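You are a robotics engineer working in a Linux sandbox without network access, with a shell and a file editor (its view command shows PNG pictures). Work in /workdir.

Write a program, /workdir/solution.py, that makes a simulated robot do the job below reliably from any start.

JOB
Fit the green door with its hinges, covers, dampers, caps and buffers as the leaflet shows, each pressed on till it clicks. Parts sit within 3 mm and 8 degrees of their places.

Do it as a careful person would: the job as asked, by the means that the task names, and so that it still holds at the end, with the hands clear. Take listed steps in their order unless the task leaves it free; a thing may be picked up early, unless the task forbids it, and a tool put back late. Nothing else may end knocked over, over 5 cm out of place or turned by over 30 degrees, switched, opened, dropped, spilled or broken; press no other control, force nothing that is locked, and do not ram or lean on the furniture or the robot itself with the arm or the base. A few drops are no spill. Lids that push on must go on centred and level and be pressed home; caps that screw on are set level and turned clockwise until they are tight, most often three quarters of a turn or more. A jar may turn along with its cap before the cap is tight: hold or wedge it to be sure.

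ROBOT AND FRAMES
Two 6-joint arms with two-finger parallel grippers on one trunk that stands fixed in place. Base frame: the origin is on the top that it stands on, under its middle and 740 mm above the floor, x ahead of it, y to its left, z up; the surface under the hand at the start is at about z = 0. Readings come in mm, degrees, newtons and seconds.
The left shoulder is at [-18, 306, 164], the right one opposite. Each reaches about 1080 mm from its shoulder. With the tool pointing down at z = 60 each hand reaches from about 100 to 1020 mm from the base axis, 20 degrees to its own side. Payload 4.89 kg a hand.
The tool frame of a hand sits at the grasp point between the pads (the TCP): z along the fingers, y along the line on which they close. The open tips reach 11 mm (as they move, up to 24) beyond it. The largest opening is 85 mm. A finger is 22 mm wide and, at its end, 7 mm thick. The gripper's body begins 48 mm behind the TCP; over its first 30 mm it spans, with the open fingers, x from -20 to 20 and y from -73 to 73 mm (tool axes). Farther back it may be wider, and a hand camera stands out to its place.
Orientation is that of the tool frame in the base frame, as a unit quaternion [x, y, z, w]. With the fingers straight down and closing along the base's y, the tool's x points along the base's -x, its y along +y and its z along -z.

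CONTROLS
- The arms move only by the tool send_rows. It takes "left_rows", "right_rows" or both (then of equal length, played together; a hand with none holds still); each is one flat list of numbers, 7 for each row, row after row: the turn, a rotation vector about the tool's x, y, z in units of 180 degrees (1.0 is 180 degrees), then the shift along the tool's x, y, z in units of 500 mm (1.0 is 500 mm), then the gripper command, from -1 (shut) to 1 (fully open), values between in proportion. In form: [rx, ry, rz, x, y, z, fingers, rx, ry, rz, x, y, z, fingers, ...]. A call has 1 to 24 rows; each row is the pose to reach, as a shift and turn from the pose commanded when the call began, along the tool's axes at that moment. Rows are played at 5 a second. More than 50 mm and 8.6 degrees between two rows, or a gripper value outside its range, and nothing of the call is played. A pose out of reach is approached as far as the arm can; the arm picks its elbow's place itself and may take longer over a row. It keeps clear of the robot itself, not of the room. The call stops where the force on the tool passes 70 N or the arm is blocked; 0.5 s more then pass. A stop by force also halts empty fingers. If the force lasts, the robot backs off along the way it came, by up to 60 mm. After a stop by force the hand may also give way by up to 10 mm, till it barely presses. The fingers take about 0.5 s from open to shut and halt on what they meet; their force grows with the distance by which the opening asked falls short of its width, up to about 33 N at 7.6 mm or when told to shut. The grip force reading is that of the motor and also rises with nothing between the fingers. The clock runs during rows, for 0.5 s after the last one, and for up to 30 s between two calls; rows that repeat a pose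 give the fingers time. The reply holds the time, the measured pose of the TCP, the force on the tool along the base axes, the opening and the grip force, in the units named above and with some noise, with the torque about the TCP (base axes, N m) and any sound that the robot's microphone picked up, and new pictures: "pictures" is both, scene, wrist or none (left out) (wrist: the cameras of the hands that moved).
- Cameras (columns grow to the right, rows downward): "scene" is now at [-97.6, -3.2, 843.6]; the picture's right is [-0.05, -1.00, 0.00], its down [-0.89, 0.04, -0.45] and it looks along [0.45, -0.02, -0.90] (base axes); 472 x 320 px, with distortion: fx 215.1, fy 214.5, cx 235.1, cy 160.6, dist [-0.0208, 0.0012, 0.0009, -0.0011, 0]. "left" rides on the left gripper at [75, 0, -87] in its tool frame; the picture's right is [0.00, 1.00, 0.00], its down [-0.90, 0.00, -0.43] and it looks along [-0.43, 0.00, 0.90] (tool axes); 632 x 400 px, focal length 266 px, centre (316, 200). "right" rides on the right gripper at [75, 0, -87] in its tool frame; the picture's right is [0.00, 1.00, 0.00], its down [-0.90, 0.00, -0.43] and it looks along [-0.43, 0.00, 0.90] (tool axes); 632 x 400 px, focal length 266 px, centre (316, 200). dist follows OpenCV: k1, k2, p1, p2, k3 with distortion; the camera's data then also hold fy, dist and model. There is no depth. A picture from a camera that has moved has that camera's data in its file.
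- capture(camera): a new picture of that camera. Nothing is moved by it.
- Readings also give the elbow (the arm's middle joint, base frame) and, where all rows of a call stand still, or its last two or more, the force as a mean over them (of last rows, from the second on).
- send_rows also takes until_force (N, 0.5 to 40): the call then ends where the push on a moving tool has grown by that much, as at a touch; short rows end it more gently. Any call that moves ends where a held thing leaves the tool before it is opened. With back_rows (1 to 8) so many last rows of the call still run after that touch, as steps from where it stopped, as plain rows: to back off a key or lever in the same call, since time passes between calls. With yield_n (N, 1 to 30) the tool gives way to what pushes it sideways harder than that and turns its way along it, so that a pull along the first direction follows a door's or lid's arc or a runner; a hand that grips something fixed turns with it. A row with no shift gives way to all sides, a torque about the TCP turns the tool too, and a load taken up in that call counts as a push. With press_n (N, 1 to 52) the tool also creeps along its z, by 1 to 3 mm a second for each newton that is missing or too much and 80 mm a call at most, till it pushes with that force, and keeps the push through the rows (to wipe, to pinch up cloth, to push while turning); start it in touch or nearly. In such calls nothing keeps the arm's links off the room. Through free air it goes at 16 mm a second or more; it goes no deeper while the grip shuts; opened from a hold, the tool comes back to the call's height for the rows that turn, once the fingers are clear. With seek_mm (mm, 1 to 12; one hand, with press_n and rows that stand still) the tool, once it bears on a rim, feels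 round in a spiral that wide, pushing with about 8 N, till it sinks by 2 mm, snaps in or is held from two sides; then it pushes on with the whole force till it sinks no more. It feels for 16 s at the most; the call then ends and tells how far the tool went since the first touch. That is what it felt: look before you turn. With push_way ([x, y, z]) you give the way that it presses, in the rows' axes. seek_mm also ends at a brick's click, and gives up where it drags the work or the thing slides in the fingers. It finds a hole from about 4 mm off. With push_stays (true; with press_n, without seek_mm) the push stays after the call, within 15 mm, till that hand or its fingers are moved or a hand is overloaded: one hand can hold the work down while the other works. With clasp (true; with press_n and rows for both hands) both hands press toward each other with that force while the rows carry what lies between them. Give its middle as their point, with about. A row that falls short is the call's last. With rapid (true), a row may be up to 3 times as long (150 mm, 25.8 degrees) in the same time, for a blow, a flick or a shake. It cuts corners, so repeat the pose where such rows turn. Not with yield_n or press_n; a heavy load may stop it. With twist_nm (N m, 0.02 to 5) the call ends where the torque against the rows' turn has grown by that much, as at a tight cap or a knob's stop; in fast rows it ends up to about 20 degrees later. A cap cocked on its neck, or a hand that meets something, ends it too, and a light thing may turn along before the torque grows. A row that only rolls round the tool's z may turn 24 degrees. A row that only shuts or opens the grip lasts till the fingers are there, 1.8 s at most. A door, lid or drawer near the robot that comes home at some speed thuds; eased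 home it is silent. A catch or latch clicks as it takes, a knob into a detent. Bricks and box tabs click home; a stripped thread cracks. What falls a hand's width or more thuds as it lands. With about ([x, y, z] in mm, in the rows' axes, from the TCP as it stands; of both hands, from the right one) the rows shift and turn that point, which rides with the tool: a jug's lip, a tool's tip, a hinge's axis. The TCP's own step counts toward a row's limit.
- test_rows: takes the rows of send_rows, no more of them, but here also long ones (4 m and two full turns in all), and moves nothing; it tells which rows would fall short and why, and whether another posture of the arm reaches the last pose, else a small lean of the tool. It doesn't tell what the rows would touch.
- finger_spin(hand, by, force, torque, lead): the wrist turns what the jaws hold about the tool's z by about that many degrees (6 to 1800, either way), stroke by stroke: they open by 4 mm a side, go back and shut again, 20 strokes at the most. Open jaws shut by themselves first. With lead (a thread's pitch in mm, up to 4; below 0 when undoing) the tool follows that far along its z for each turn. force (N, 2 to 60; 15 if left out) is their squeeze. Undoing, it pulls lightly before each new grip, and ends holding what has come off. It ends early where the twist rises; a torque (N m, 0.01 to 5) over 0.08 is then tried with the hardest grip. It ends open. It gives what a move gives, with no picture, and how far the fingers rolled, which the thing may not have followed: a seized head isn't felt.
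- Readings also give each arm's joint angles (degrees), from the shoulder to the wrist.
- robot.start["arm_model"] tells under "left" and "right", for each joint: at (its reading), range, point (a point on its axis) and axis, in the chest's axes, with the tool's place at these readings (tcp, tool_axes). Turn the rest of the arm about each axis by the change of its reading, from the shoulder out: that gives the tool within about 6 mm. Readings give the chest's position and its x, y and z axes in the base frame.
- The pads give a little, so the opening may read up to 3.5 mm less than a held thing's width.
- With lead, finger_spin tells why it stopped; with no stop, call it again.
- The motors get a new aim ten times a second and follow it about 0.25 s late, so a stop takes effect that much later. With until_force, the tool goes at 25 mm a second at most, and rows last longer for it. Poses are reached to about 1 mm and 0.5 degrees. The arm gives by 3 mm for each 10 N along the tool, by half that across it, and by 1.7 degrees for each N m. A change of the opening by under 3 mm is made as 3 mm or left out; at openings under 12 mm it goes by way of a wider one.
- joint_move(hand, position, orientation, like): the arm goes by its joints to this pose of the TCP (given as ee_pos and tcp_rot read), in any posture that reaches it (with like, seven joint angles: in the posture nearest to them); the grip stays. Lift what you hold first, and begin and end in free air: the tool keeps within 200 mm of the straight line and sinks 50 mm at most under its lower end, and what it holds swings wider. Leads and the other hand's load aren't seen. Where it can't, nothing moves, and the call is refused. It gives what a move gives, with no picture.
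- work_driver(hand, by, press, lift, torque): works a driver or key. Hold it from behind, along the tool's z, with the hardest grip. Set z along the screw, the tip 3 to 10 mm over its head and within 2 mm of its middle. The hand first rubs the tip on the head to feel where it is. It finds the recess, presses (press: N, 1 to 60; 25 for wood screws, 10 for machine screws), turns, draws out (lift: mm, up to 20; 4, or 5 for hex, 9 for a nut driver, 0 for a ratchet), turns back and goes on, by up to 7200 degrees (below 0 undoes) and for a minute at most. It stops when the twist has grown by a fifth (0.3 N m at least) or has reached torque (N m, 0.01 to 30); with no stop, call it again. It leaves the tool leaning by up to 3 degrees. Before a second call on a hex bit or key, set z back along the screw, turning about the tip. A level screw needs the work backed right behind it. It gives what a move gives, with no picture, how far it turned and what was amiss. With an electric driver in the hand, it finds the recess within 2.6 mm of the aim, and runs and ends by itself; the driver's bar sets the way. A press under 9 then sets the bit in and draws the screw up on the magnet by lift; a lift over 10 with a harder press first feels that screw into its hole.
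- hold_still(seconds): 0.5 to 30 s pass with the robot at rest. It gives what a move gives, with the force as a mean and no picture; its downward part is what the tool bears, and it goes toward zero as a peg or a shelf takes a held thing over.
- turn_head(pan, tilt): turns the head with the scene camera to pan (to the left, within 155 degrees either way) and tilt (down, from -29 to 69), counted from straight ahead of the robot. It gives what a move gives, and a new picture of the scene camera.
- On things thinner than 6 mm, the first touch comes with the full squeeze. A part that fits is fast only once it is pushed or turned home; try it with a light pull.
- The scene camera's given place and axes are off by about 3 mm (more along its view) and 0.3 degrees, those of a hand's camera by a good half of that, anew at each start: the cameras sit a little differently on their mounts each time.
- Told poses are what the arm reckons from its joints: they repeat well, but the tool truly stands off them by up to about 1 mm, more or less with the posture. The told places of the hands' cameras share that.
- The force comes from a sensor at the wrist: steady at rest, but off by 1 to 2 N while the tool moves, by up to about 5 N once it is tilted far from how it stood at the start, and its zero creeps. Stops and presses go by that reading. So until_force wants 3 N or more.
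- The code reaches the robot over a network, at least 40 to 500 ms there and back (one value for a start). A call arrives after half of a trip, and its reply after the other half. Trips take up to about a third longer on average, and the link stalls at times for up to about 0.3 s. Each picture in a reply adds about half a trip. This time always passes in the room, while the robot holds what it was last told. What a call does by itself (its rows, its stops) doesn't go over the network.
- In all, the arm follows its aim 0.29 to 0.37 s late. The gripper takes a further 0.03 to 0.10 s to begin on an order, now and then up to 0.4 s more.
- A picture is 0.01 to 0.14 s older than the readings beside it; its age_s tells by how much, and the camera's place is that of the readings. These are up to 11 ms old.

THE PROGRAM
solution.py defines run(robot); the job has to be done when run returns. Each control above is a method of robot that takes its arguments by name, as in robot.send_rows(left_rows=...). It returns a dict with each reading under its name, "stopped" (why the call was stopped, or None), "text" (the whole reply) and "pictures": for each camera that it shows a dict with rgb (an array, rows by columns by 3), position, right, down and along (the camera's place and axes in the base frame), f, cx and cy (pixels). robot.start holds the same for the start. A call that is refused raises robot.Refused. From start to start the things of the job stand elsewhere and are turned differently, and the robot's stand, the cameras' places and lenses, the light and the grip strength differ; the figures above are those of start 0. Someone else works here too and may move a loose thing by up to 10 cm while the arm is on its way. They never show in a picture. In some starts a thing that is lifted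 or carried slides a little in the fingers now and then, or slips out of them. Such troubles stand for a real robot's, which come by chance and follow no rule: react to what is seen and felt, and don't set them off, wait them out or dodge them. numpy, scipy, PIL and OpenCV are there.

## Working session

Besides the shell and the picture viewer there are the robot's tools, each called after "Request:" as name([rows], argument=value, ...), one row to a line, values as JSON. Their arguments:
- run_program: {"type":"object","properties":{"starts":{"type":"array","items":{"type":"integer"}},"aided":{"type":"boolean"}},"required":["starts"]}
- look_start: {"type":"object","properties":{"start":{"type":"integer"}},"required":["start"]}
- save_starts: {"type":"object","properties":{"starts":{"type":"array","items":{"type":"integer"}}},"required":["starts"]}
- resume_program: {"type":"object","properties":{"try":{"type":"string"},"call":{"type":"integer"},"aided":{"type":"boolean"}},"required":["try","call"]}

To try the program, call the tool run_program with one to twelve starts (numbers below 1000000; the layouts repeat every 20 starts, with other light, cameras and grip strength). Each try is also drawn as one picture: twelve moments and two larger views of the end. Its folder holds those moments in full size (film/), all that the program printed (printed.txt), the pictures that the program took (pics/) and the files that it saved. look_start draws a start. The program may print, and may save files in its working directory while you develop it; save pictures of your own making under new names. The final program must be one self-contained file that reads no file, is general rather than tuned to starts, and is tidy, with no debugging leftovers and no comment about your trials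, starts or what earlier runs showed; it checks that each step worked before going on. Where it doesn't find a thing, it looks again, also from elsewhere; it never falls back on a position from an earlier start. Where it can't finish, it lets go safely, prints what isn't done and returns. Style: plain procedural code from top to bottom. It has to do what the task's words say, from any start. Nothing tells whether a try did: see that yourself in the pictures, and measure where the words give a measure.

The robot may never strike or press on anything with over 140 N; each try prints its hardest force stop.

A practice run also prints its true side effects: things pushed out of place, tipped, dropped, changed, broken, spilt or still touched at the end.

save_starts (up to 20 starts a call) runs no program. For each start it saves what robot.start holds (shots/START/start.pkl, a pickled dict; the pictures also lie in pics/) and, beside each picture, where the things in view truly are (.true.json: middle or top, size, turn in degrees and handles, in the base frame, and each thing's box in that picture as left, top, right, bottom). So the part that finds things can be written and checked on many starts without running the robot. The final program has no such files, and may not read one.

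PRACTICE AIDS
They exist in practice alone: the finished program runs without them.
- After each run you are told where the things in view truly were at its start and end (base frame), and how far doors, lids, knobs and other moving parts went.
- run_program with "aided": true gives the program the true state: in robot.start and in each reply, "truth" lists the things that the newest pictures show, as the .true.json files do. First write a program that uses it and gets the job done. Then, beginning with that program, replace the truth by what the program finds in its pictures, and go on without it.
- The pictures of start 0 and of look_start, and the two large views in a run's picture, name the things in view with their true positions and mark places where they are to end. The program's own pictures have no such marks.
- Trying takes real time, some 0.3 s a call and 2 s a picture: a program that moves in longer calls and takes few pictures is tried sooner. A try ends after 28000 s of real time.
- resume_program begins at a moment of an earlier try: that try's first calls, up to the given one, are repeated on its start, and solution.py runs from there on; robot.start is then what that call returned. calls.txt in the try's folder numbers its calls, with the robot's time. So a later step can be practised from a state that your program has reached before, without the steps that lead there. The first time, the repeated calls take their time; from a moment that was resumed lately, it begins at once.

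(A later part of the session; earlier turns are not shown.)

View /workdir/w/scenes0.png

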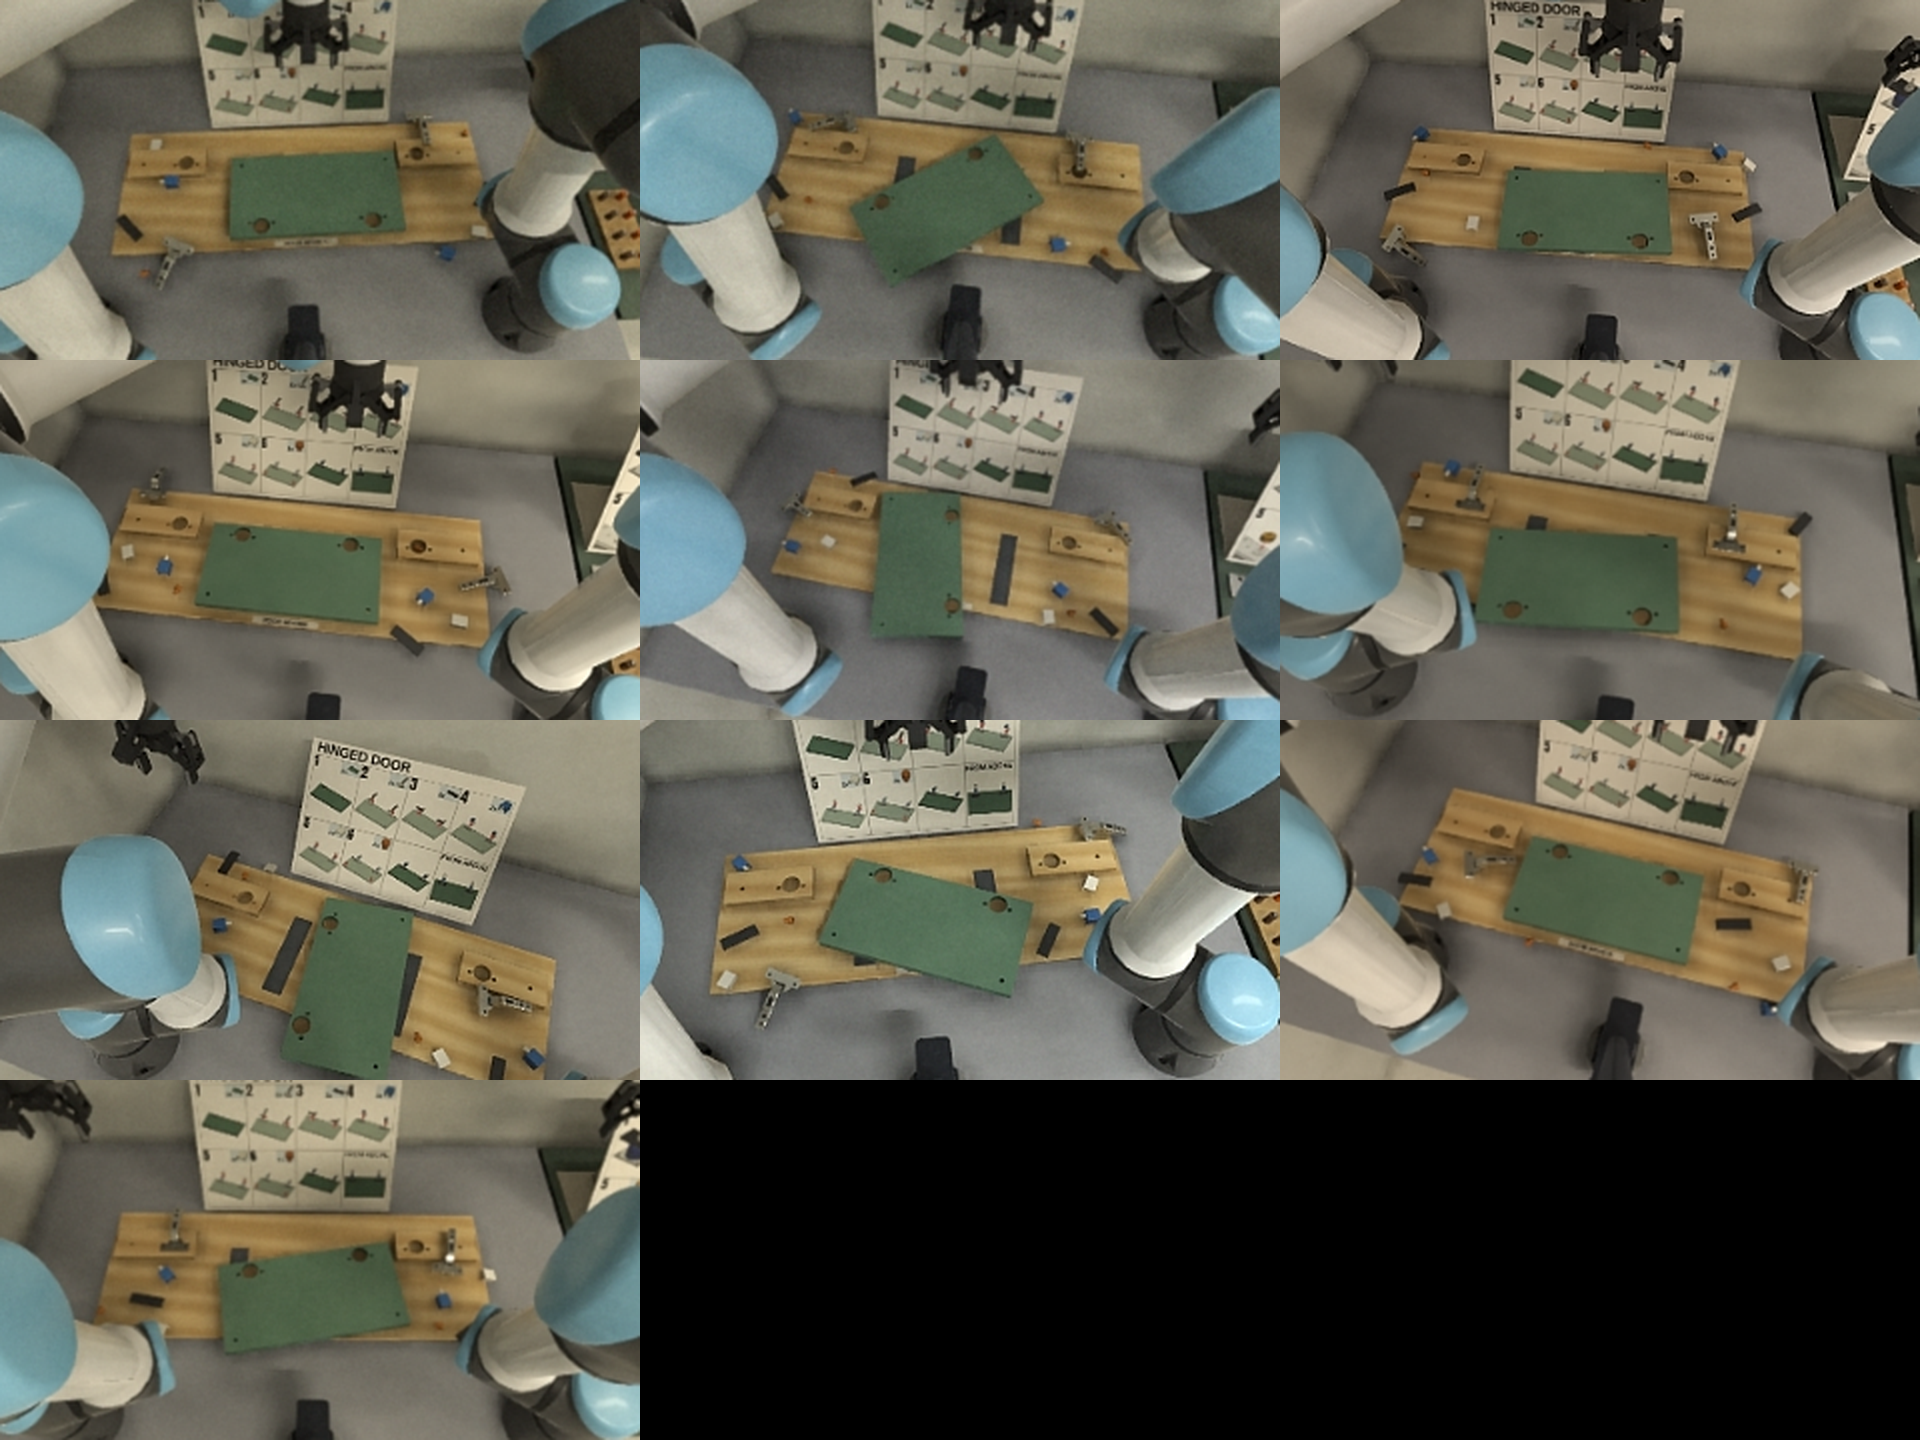

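View /workdir/w/scenes1.png

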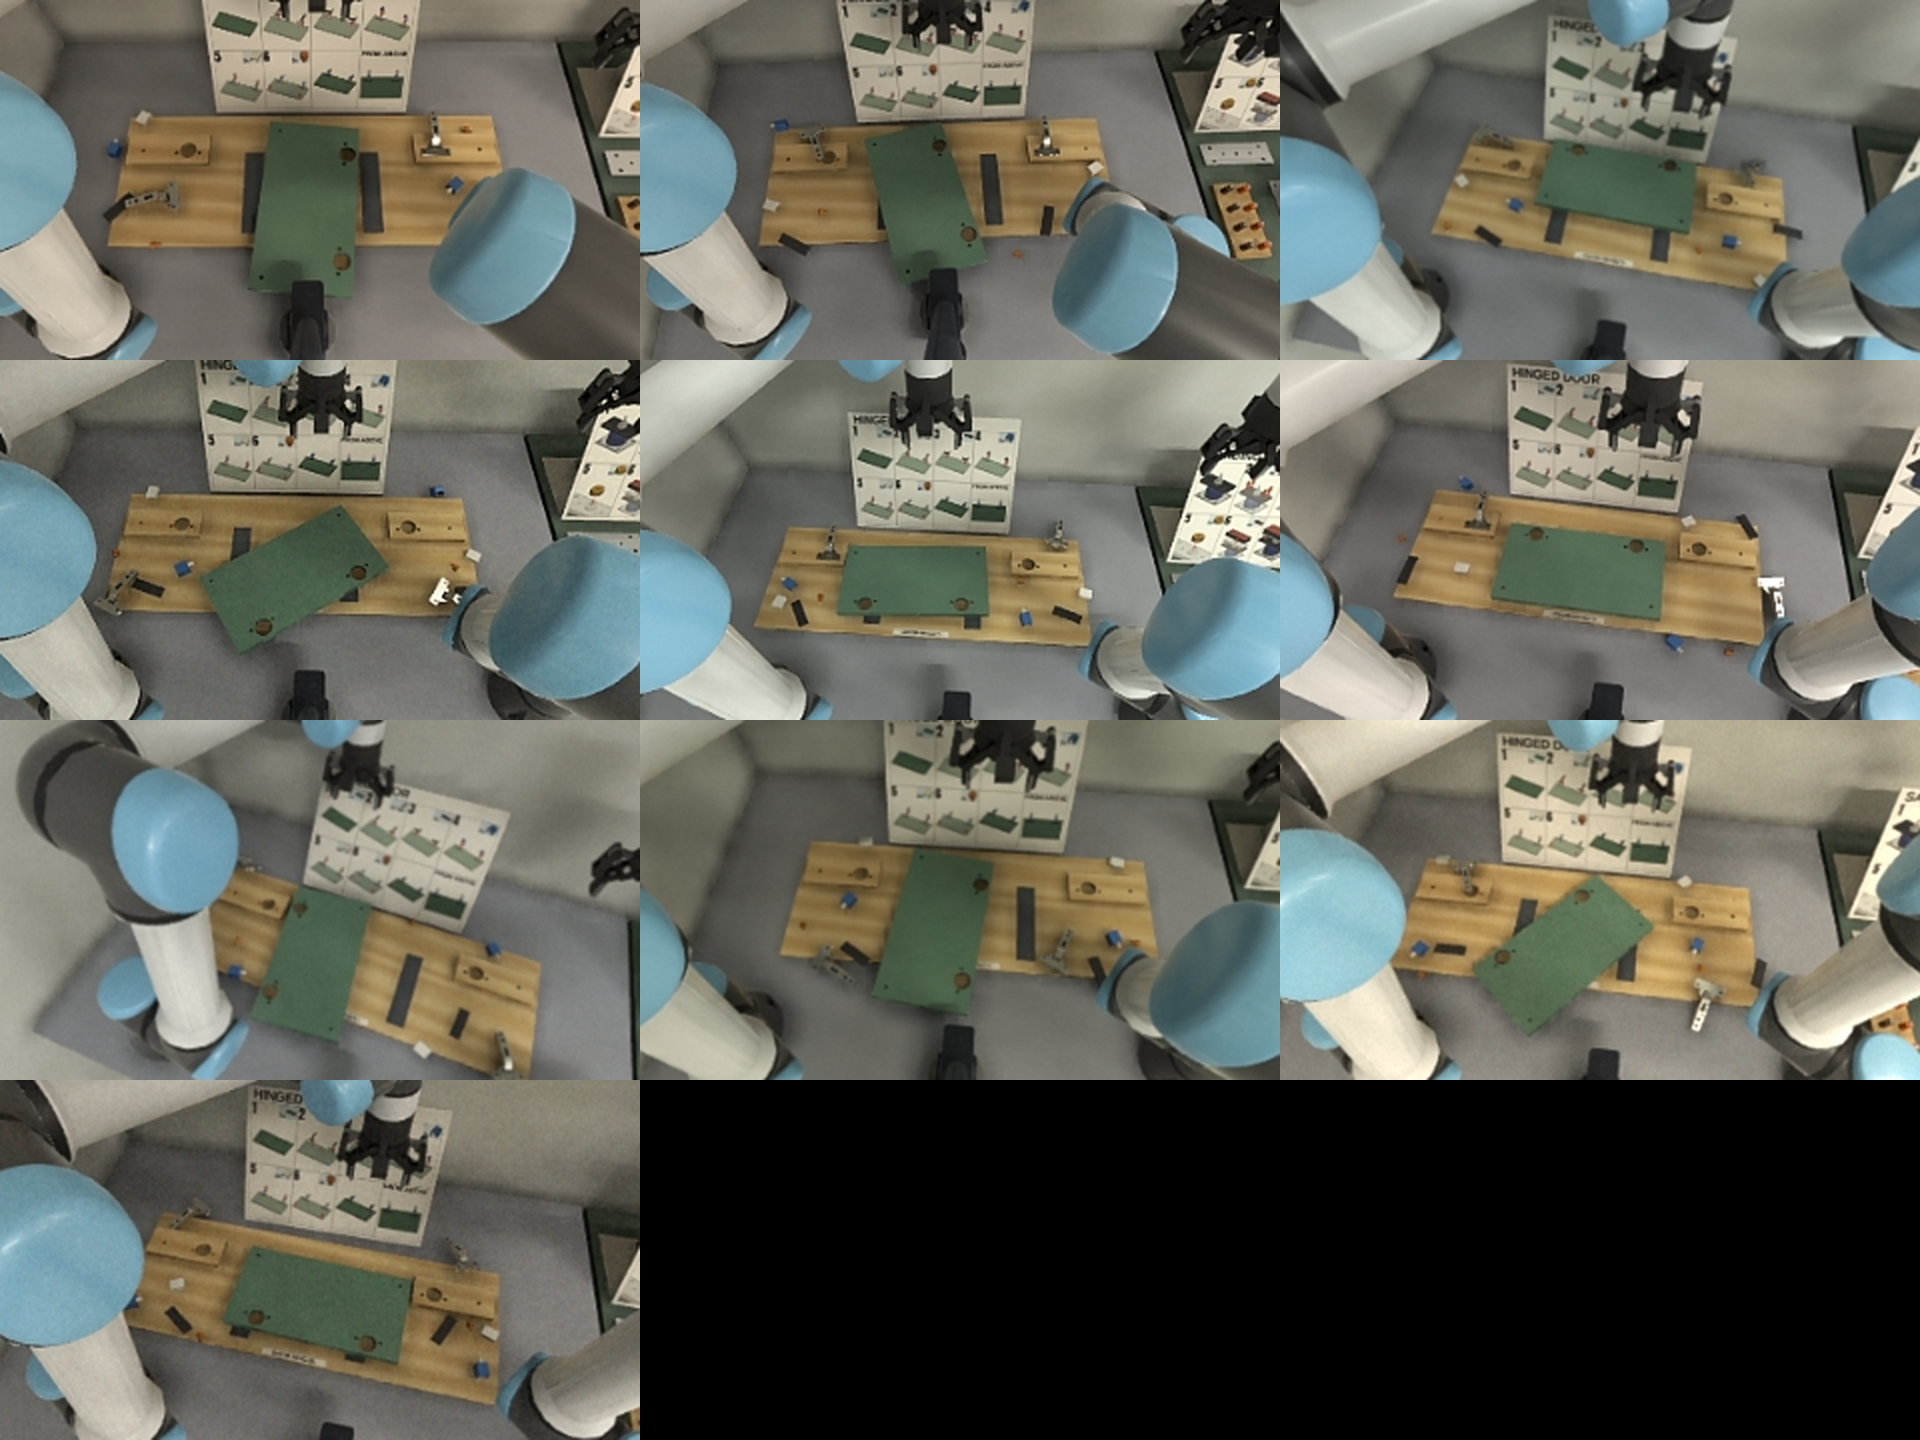

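```bash
cd /workdir; cat > w/lib0.py <<'E'
import numpy as np, pickle, math
from scipy.spatial.transform import Rotation as Rot
from PIL import Image

class B: pass
S=B()
CAM_P=np.array([75.,0,-87]); 
CAM_R=np.array([[0,1,0],[-0.9026,0,-0.4304],[-0.4304,0,0.9026]]).T
def init(robot):
    S.robot=robot; S.last=robot.start; S.n=0; S.shots=[]
    S.grip={'left':1.0,'right':1.0}
    for h in S.grip:
        S.grip[h]=min(1,S.last[h+'_opening']/42.5-1)
def pose(h):
    return np.array(S.last[h+'_ee_pos'],float), Rot.from_quat(S.last[h+'_tcp_rot']).as_matrix()
def down(yaw=0,pitch=0,roll=0):
    R0=np.array([[-1,0,0],[0,1,0],[0,0,-1.]])
    return Rot.from_euler('z',yaw,degrees=True).as_matrix()@Rot.from_euler('y',-pitch,degrees=True).as_matrix()@Rot.from_euler('x',roll,degrees=True).as_matrix()@R0
def move(h,p,R=None,g=None,step=40,astep=7.5,hold=0,**kw):
    if g is not None: S.grip[h]=g
    p=np.array(p,float)
    while True:
        p0,R0=pose(h)
        if R is None: R=R0
        d=R0.T@(p-p0); rv=Rot.from_matrix(R0.T@R).as_rotvec(degrees=True)
        n=max(1,math.ceil(np.linalg.norm(d)/step),math.ceil(np.linalg.norm(rv)/astep))
        m=min(n,24-hold)
        rows=[]
        for i in list(range(1,m+1))+[m]*hold:
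            rows+=list(rv*i/n/180)+list(d*i/n/500)+[S.grip[h]]
        S.last=S.robot.send_rows(**{h+'_rows':[float(x) for x in rows]},**kw)
        if S.last['stopped']: print('STOP',S.last['stopped']); break
        if m==n: break
    return S.last
def shot(h,name=''):
    r=S.robot.capture(camera=h)
    pic=r['pictures'][h]
    d=dict(pic); d['name']=name; d['truth']=r.get('truth'); d['hand']=h
    if h!='scene':
        d['tcp']=pose(h); d['opening']=S.last[h+'_opening']
    S.shots.append(d)
    return d
def save():
    pickle.dump(S.shots,open('shots.pkl','wb'))
def cam_at(h,target,dist,R):
    along=R@CAM_R[:,2]
    return np.array(target,float)-along*dist-R@CAM_P
E
cat w/lib0.py > solution.py; cat >> solution.py <<'E'
def run(robot):
    init(robot)
    print(robot.start.get('truth'))
    h='left'
    R=down(0,25)
    move(h,[380,90,300],R)
    for y in (90,):
        move(h,cam_at(h,[590,y,150],330,R),R,hold=1); shot(h,'leaf')
    for z,x in((200,625),(90,560)):
      for y in (240,140,40,-60):
        move(h,cam_at(h,[x,y,z],190,R),R,hold=1); shot(h,'leaf')
    r=robot.capture(camera='scene'); print(r['text'],r.keys())
    save()
E
```

```text
(no output)
```

Request:
run_program(starts=[3], aided=true)

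```text
start 3: the program ran to its end; ended at 19 s after 20 calls; force stops 0; side effects: none; picture: runs/003_start3/film.png
truly, at the start (base frame, mm): green cupboard door middle [330.0, 90.0, 25.0], turned -90.0 degrees; cup hinge middle [530.0, 430.0, 19.0], turned -87.0 degrees; cup hinge middle [350.0, -301.0, 15.0], turned 18.0 degrees; cup cover middle [273.0, 478.0, 13.0], turned 26.0 degrees; cup cover middle [212.0, -149.0, 11.0], turned 55.0 degrees; hinge damper middle [317.0, 354.0, 20.0], turned 89.0 degrees; hinge damper middle [301.0, -179.0, 20.0], turned -134.0 degrees; arm cap middle [341.0, 443.0, 15.0], turned 113.0 degrees; arm cap middle [261.0, -249.0, 15.0], turned -7.0 degrees; door buffer middle [418.0, -170.0, 19.0], turned 136.0 degrees; leaflet middle [625.0, 90.0, 133.0], turned -90.0 degrees; leaflet middle [559.0, -750.0, 133.0], turned -90.0 degrees; hinge parts board middle [365.0, 90.0, 13.0], turned -90.0 degrees; pad plate middle [395.0, -625.0, 5.0], turned -90.0 degrees; spares block middle [225.0, -575.0, 8.0], turned -90.0 degrees; new rubber mount middle [203.0, -595.0, 28.0], turned -90.0 degrees
truly, at the end (base frame, mm): green cupboard door middle [330.0, 90.0, 25.0], turned -90.0 degrees; cup hinge middle [530.0, 430.0, 19.0], turned -87.0 degrees; cup hinge middle [350.0, -301.0, 15.0], turned 18.0 degrees; cup cover middle [212.0, -149.0, 11.0], turned 55.0 degrees; hinge damper middle [301.0, -179.0, 20.0], turned -134.0 degrees; arm cap middle [261.0, -249.0, 15.0], turned -7.0 degrees; leaflet middle [625.0, 90.0, 133.0], turned -90.0 degrees; hinge parts board middle [365.0, 90.0, 13.0], turned -90.0 degrees; leaflet middle [559.0, -750.0, 133.0], turned -90.0 degrees; pad plate middle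 [395.0, -625.0, 5.0], turned -90.0 degrees; spares block middle [225.0, -575.0, 8.0], turned -90.0 degrees; new rubber mount middle [203.0, -595.0, 28.0], turned -90.0 degrees; cracked rubber mount middle [203.0, -555.0, 28.0], turned -90.0 degrees
[{'name': 'green cupboard door', 'centre': [330.0, 90.0, 25.0], 'size': [360.0, 190.0, 19.0], 'yaw': -90.0, 'tilt': 0, 'foot_top_z': [15.0, 34.0]}, {'name': 'cup hinge', 'centre': [530.0, 430.0, 19.0], 'size': [62.0, 101.0, 36.0], 'yaw': -87.0, 'tilt': 24, 'foot_top_z': [-18.0, 56.0]}, {'name': 'cup hinge', 'centre': [350.0, -301.0, 15.0], 'size': [62.0, 101.0, 36.0], 'yaw': 18.0, 'tilt': 9, 'foot_top_z': [-10.0, 41.0]}, {'name': 'cup cover', 'centre': [273.0, 478.0, 13.0], 'size': [69.0, 23.0, 8.0], 'yaw': 26.0, 'tilt': 0, 'foot_top_z': [9.0, 17.0]}, {'name': 'cup cover', 'centre': [212.0, -149.0, 11.0], 'size': [69.0, 23.0, 8.0], 'yaw': 55.0, 'tilt': 13, 'foot_top_z': [0.0, 22.0]}, {'name': 'hinge damper', 'centre': [317.0, 354.0, 20.0], 'size': [23.0, 39.0, 21.0], 'yaw': 89.0, 'tilt': 0, 'foot_top_z': [9.0, 30.0]}, {'name': 'hinge damper', 'centre': [301.0, -179.0, 20.0], 'size': [23.0, 39.0, 21.0], 'yaw': -134.0, 'tilt': 0, 'foot_top_z': [9.0, 30.0]}, {'name': 'arm cap', 'centre': [341.0, 443.0, 15.0], 'size': [22.0, 30.0, 12.0], 'yaw': 113.0, 'tilt': 0, 'foot_top_z': [9.0, 21.0]}, {'name': 'arm cap', 'centre': [261.0, -249.0, 15.0], 'size': [22.0, 30.0, 12.0], 'yaw': -7.0, 'tilt': 0, 'foot_top_z': [9.0, 21.0]}, {'name': 'door buffer', 'centre': [418.0, -170.0, 19.0], 'size': [14.0, 14.0, 18.0], 'yaw': 136.0, 'tilt': 93, 'foot_top_z': [11.0, 27.0]}, {'name': 'leaflet', 'centre': [625.0, 90.0, 133.0], 'size': [420.0, 193.0, 265.0], 'yaw': -90.0, 'tilt': 0, 'foot_top_z': [0.0, 265.0]}, {'name': 'leaflet', 'centre': [559.0,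 -750.0, 133.0], 'size': [420.0, 193.0, 265.0], 'yaw': -90.0, 'tilt': 0, 'foot_top_z': [0.0, 265.0]}, {'name': 'hinge parts board', 'centre': [365.0, 90.0, 13.0], 'size': [800.0, 300.0, 25.0], 'yaw': -90.0, 'tilt': 0, 'foot_top_z': [0.0, 25.0]}, {'name': 'pad plate', 'centre': [395.0, -625.0, 5.0], 'size': [170.0, 58.0, 10.0], 'yaw': -90.0, 'tilt': 0, 'foot_top_z': [0.0, 10.0]}, {'name': 'spares block', 'centre': [225.0, -575.0, 8.0], 'size': [80.0, 176.0, 16.0], 'yaw': -90.0, 'tilt': 0, 'foot_top_z': [0.0, 16.0]}, {'name': 'new rubber mount', 'centre': [203.0, -595.0, 28.0], 'size': [16.0, 16.0, 36.0], 'yaw': -90.0, 'tilt': 0, 'foot_top_z': [10.0, 46.0]}]
taken dict_keys(['stopped', 'text', 'taken', 'truth', 'pictures'])
```

```bash
cd /workdir; ls runs/003_start3 runs/003_start3/pics; cat runs/003_start3/calls.txt | cut -c1-200 | head; cat > w/mont.py <<'E'
import sys,pickle,numpy as np
from PIL import Image
def mont(ims,cols,out,scale=1):
    ims=[Image.fromarray(i) if isinstance(i,np.ndarray) else i for i in ims]
    if scale!=1: ims=[i.resize((int(i.width*scale),int(i.height*scale)),Image.LANCZOS) for i in ims]
    w=max(i.width for i in ims);h=max(i.height for i in ims)
    W=Image.new('RGB',(cols*w,-(-len(ims)//cols)*h))
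    for k,i in enumerate(ims): W.paste(i,((k%cols)*w,(k//cols)*h))
    W.save(out)
E
cd w; python3 -c "
from mont import *
s=pickle.load(open('../runs/003_start3/shots.pkl','rb'))
mont([d['rgb'][::-1,::-1].copy() for d in s],3,'a.png')"
```

```text
runs/003_start3:
calls.txt
film
film.png
pics
printed.txt
shots.pkl
solution.py

runs/003_start3/pics:
000_left.json
000_left.png
000_right.json
000_right.png
000_scene.json
000_scene.png
003_left.json
003_left.png
006_left.json
006_left.png
008_left.json
008_left.png
010_left.json
010_left.png
013_left.json
013_left.png
015_left.json
015_left.png
017_left.json
017_left.png
020_left.json
020_left.png
022_left.json
022_left.png
023_scene.json
023_scene.png
1 1.5 s send_rows
2 2.9 s send_rows
3 3.0 s capture
4 5.2 s send_rows
5 5.3 s capture
6 6.9 s send_rows
7 7.0 s capture
8 8.5 s send_rows
9 8.6 s capture
10 10.2 s send_rows
```

View /workdir/w/a.png

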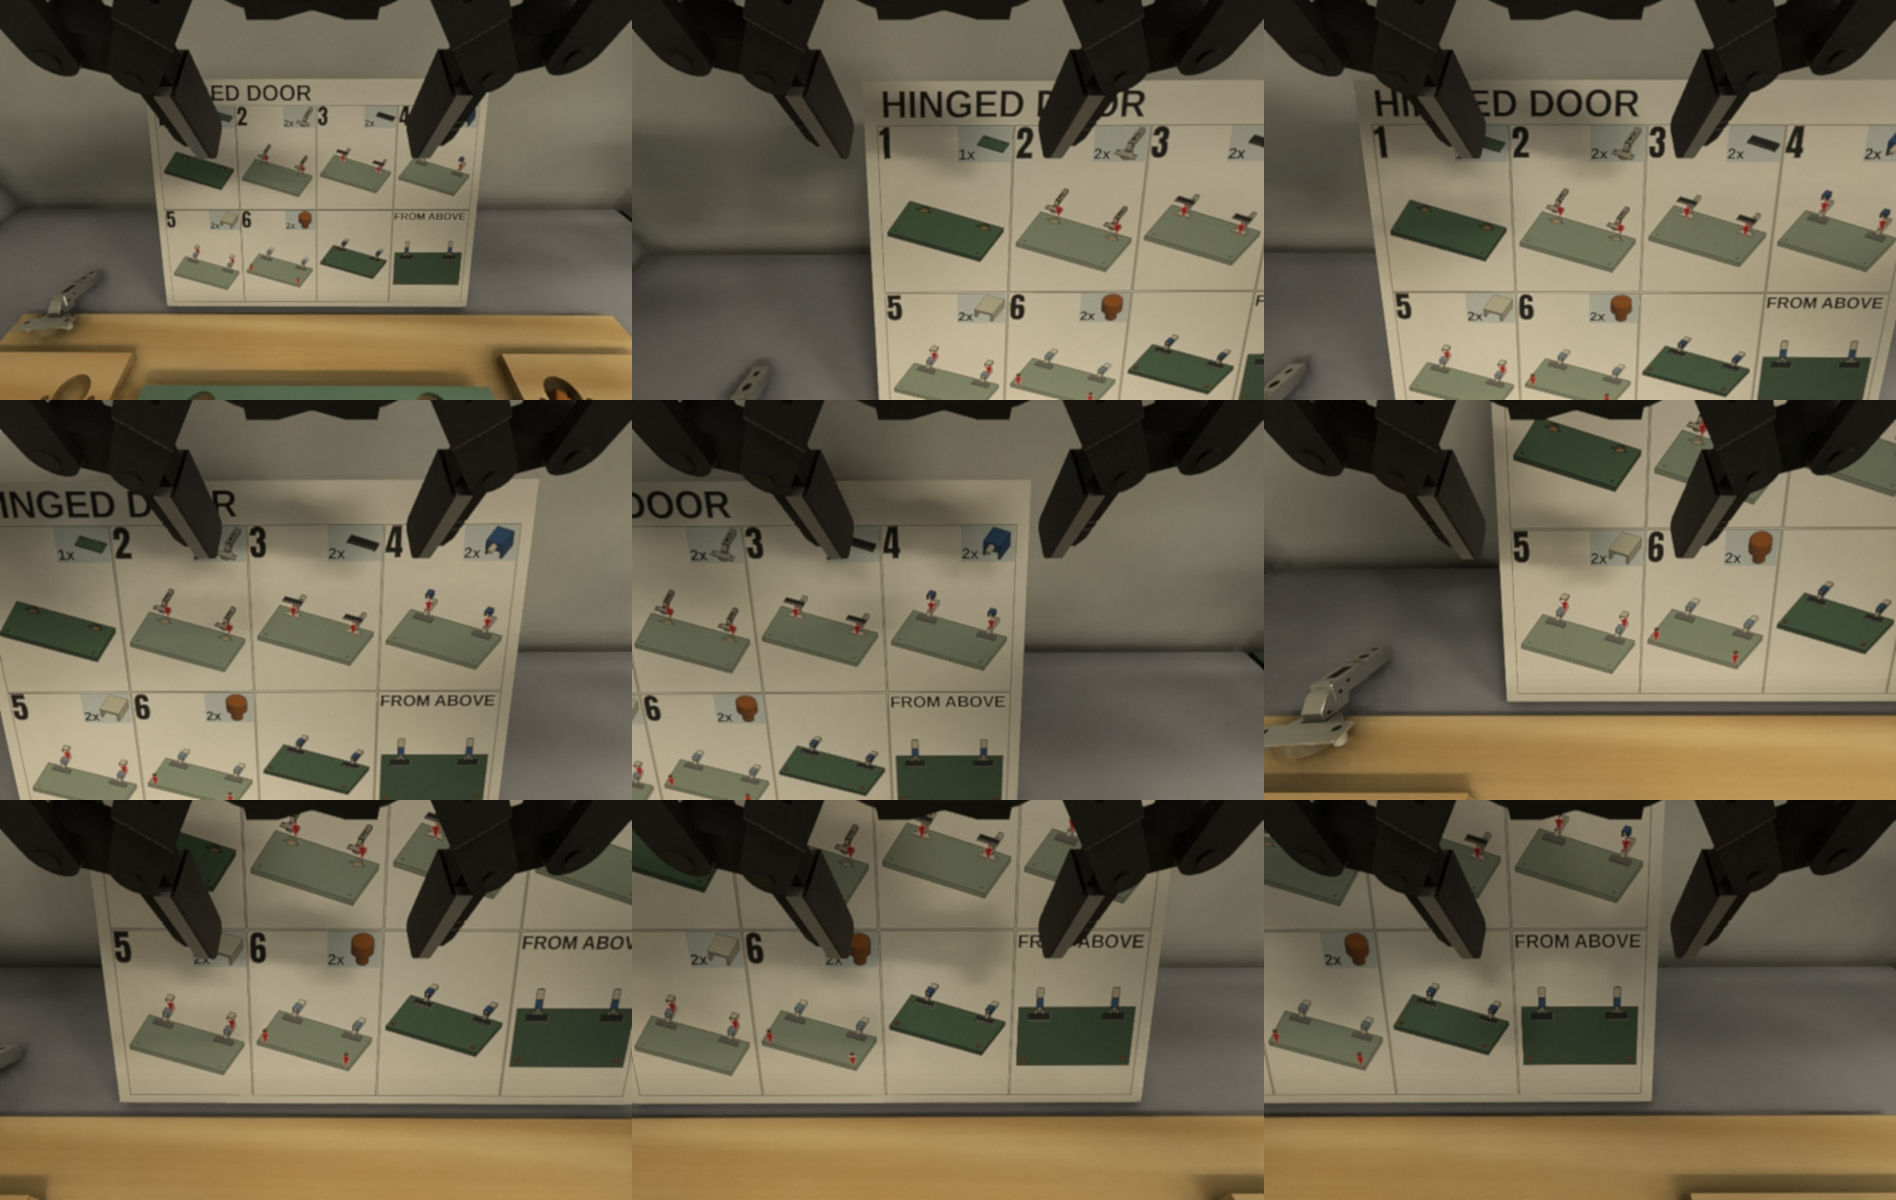

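```bash
cd /workdir; cat w/lib0.py > solution.py; cat >> solution.py <<'E'
def run(robot):
    init(robot)
    h='left'
    move(h,[380,90,300],down(0,15))
    R=down(0,5)
    for z,x in((175,0),(50,0)):
      for y in (240,140,40,-60):
        x=530+z*0.62
        n=np.array([-0.85,0,0.53])
        tp=np.array([x,y,z+25])+n*42
        move(h,tp,down(0,12),hold=1,until_force=5); shot(h,'leaf')
      move(h,[480,90,250],down(0,12))
    move(h,[380,300,250],down(0,0))
    for name,t in (('hinge',[530,430,19]),('damper',[317,354,20]),('cap',[341,443,15]),('cover',[273,478,13]),('jig',[435,350,25])):
        for yaw,pitch in ((0,-10),(90,10),(-90,10),(0,20)):
            R=down(yaw,pitch)
            p=cam_at(h,t,150,R); p[2]=max(p[2],75)
            move(h,p,R,hold=1); shot(h,name)
    save()
E
```

```text
(no output)
```

Request:
run_program(starts=[3])

```text
start 3: the program ran to its end; ended at 122 s after 70 calls; force stops 0; side effects: none; picture: runs/004_start3/film.png
truly, at the start (base frame, mm): green cupboard door middle [330.0, 90.0, 25.0], turned -90.0 degrees; cup hinge middle [530.0, 430.0, 19.0], turned -87.0 degrees; cup hinge middle [350.0, -301.0, 15.0], turned 18.0 degrees; cup cover middle [273.0, 478.0, 13.0], turned 26.0 degrees; cup cover middle [212.0, -149.0, 11.0], turned 55.0 degrees; hinge damper middle [317.0, 354.0, 20.0], turned 89.0 degrees; hinge damper middle [301.0, -179.0, 20.0], turned -134.0 degrees; arm cap middle [341.0, 443.0, 15.0], turned 113.0 degrees; arm cap middle [261.0, -249.0, 15.0], turned -7.0 degrees; door buffer middle [418.0, -170.0, 19.0], turned 136.0 degrees; leaflet middle [625.0, 90.0, 133.0], turned -90.0 degrees; leaflet middle [559.0, -750.0, 133.0], turned -90.0 degrees; hinge parts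 board middle [365.0, 90.0, 13.0], turned -90.0 degrees; pad plate middle [395.0, -625.0, 5.0], turned -90.0 degrees; spares block middle [225.0, -575.0, 8.0], turned -90.0 degrees; new rubber mount middle [203.0, -595.0, 28.0], turned -90.0 degrees
truly, at the end (base frame, mm): green cupboard door middle [330.0, 90.0, 25.0], turned -90.0 degrees; cup hinge middle [530.0, 430.0, 19.0], turned -87.0 degrees; cup hinge middle [350.0, -301.0, 15.0], turned 18.0 degrees; cup cover middle [273.0, 478.0, 13.0], turned 26.0 degrees; cup cover middle [212.0, -149.0, 11.0], turned 55.0 degrees; hinge damper middle [317.0, 354.0, 20.0], turned 89.0 degrees; hinge damper middle [301.0, -179.0, 20.0], turned -134.0 degrees; arm cap middle [341.0, 443.0, 15.0], turned 113.0 degrees; arm cap middle [261.0, -249.0, 15.0], turned -7.0 degrees; door buffer middle [266.0, 317.0, 16.0], turned -90.0 degrees; hinge parts board middle [365.0, 90.0, 13.0], turned -90.0 degrees; leaflet middle [559.0, -750.0, 133.0], turned -90.0 degrees; leaflet middle [625.0, 90.0, 133.0], turned -90.0 degrees; pad plate middle [395.0, -625.0, 5.0], turned -90.0 degrees; spares block middle [225.0, -575.0, 8.0], turned -90.0 degrees; new rubber mount middle [203.0, -595.0, 28.0], turned -90.0 degrees
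```

```bash
cd /workdir/w; python3 -c "
from mont import *
s=pickle.load(open('../runs/004_start3/shots.pkl','rb'))
mont([d['rgb'][::-1,::-1][100:400,166:466].copy() for d in s[:8]],4,'a.png',1.6)
mont([d['rgb'][::-1,::-1][60:340,176:456].copy() for d in s[8:]],4,'b.png',1.3)"
```

```text
(no output)
```

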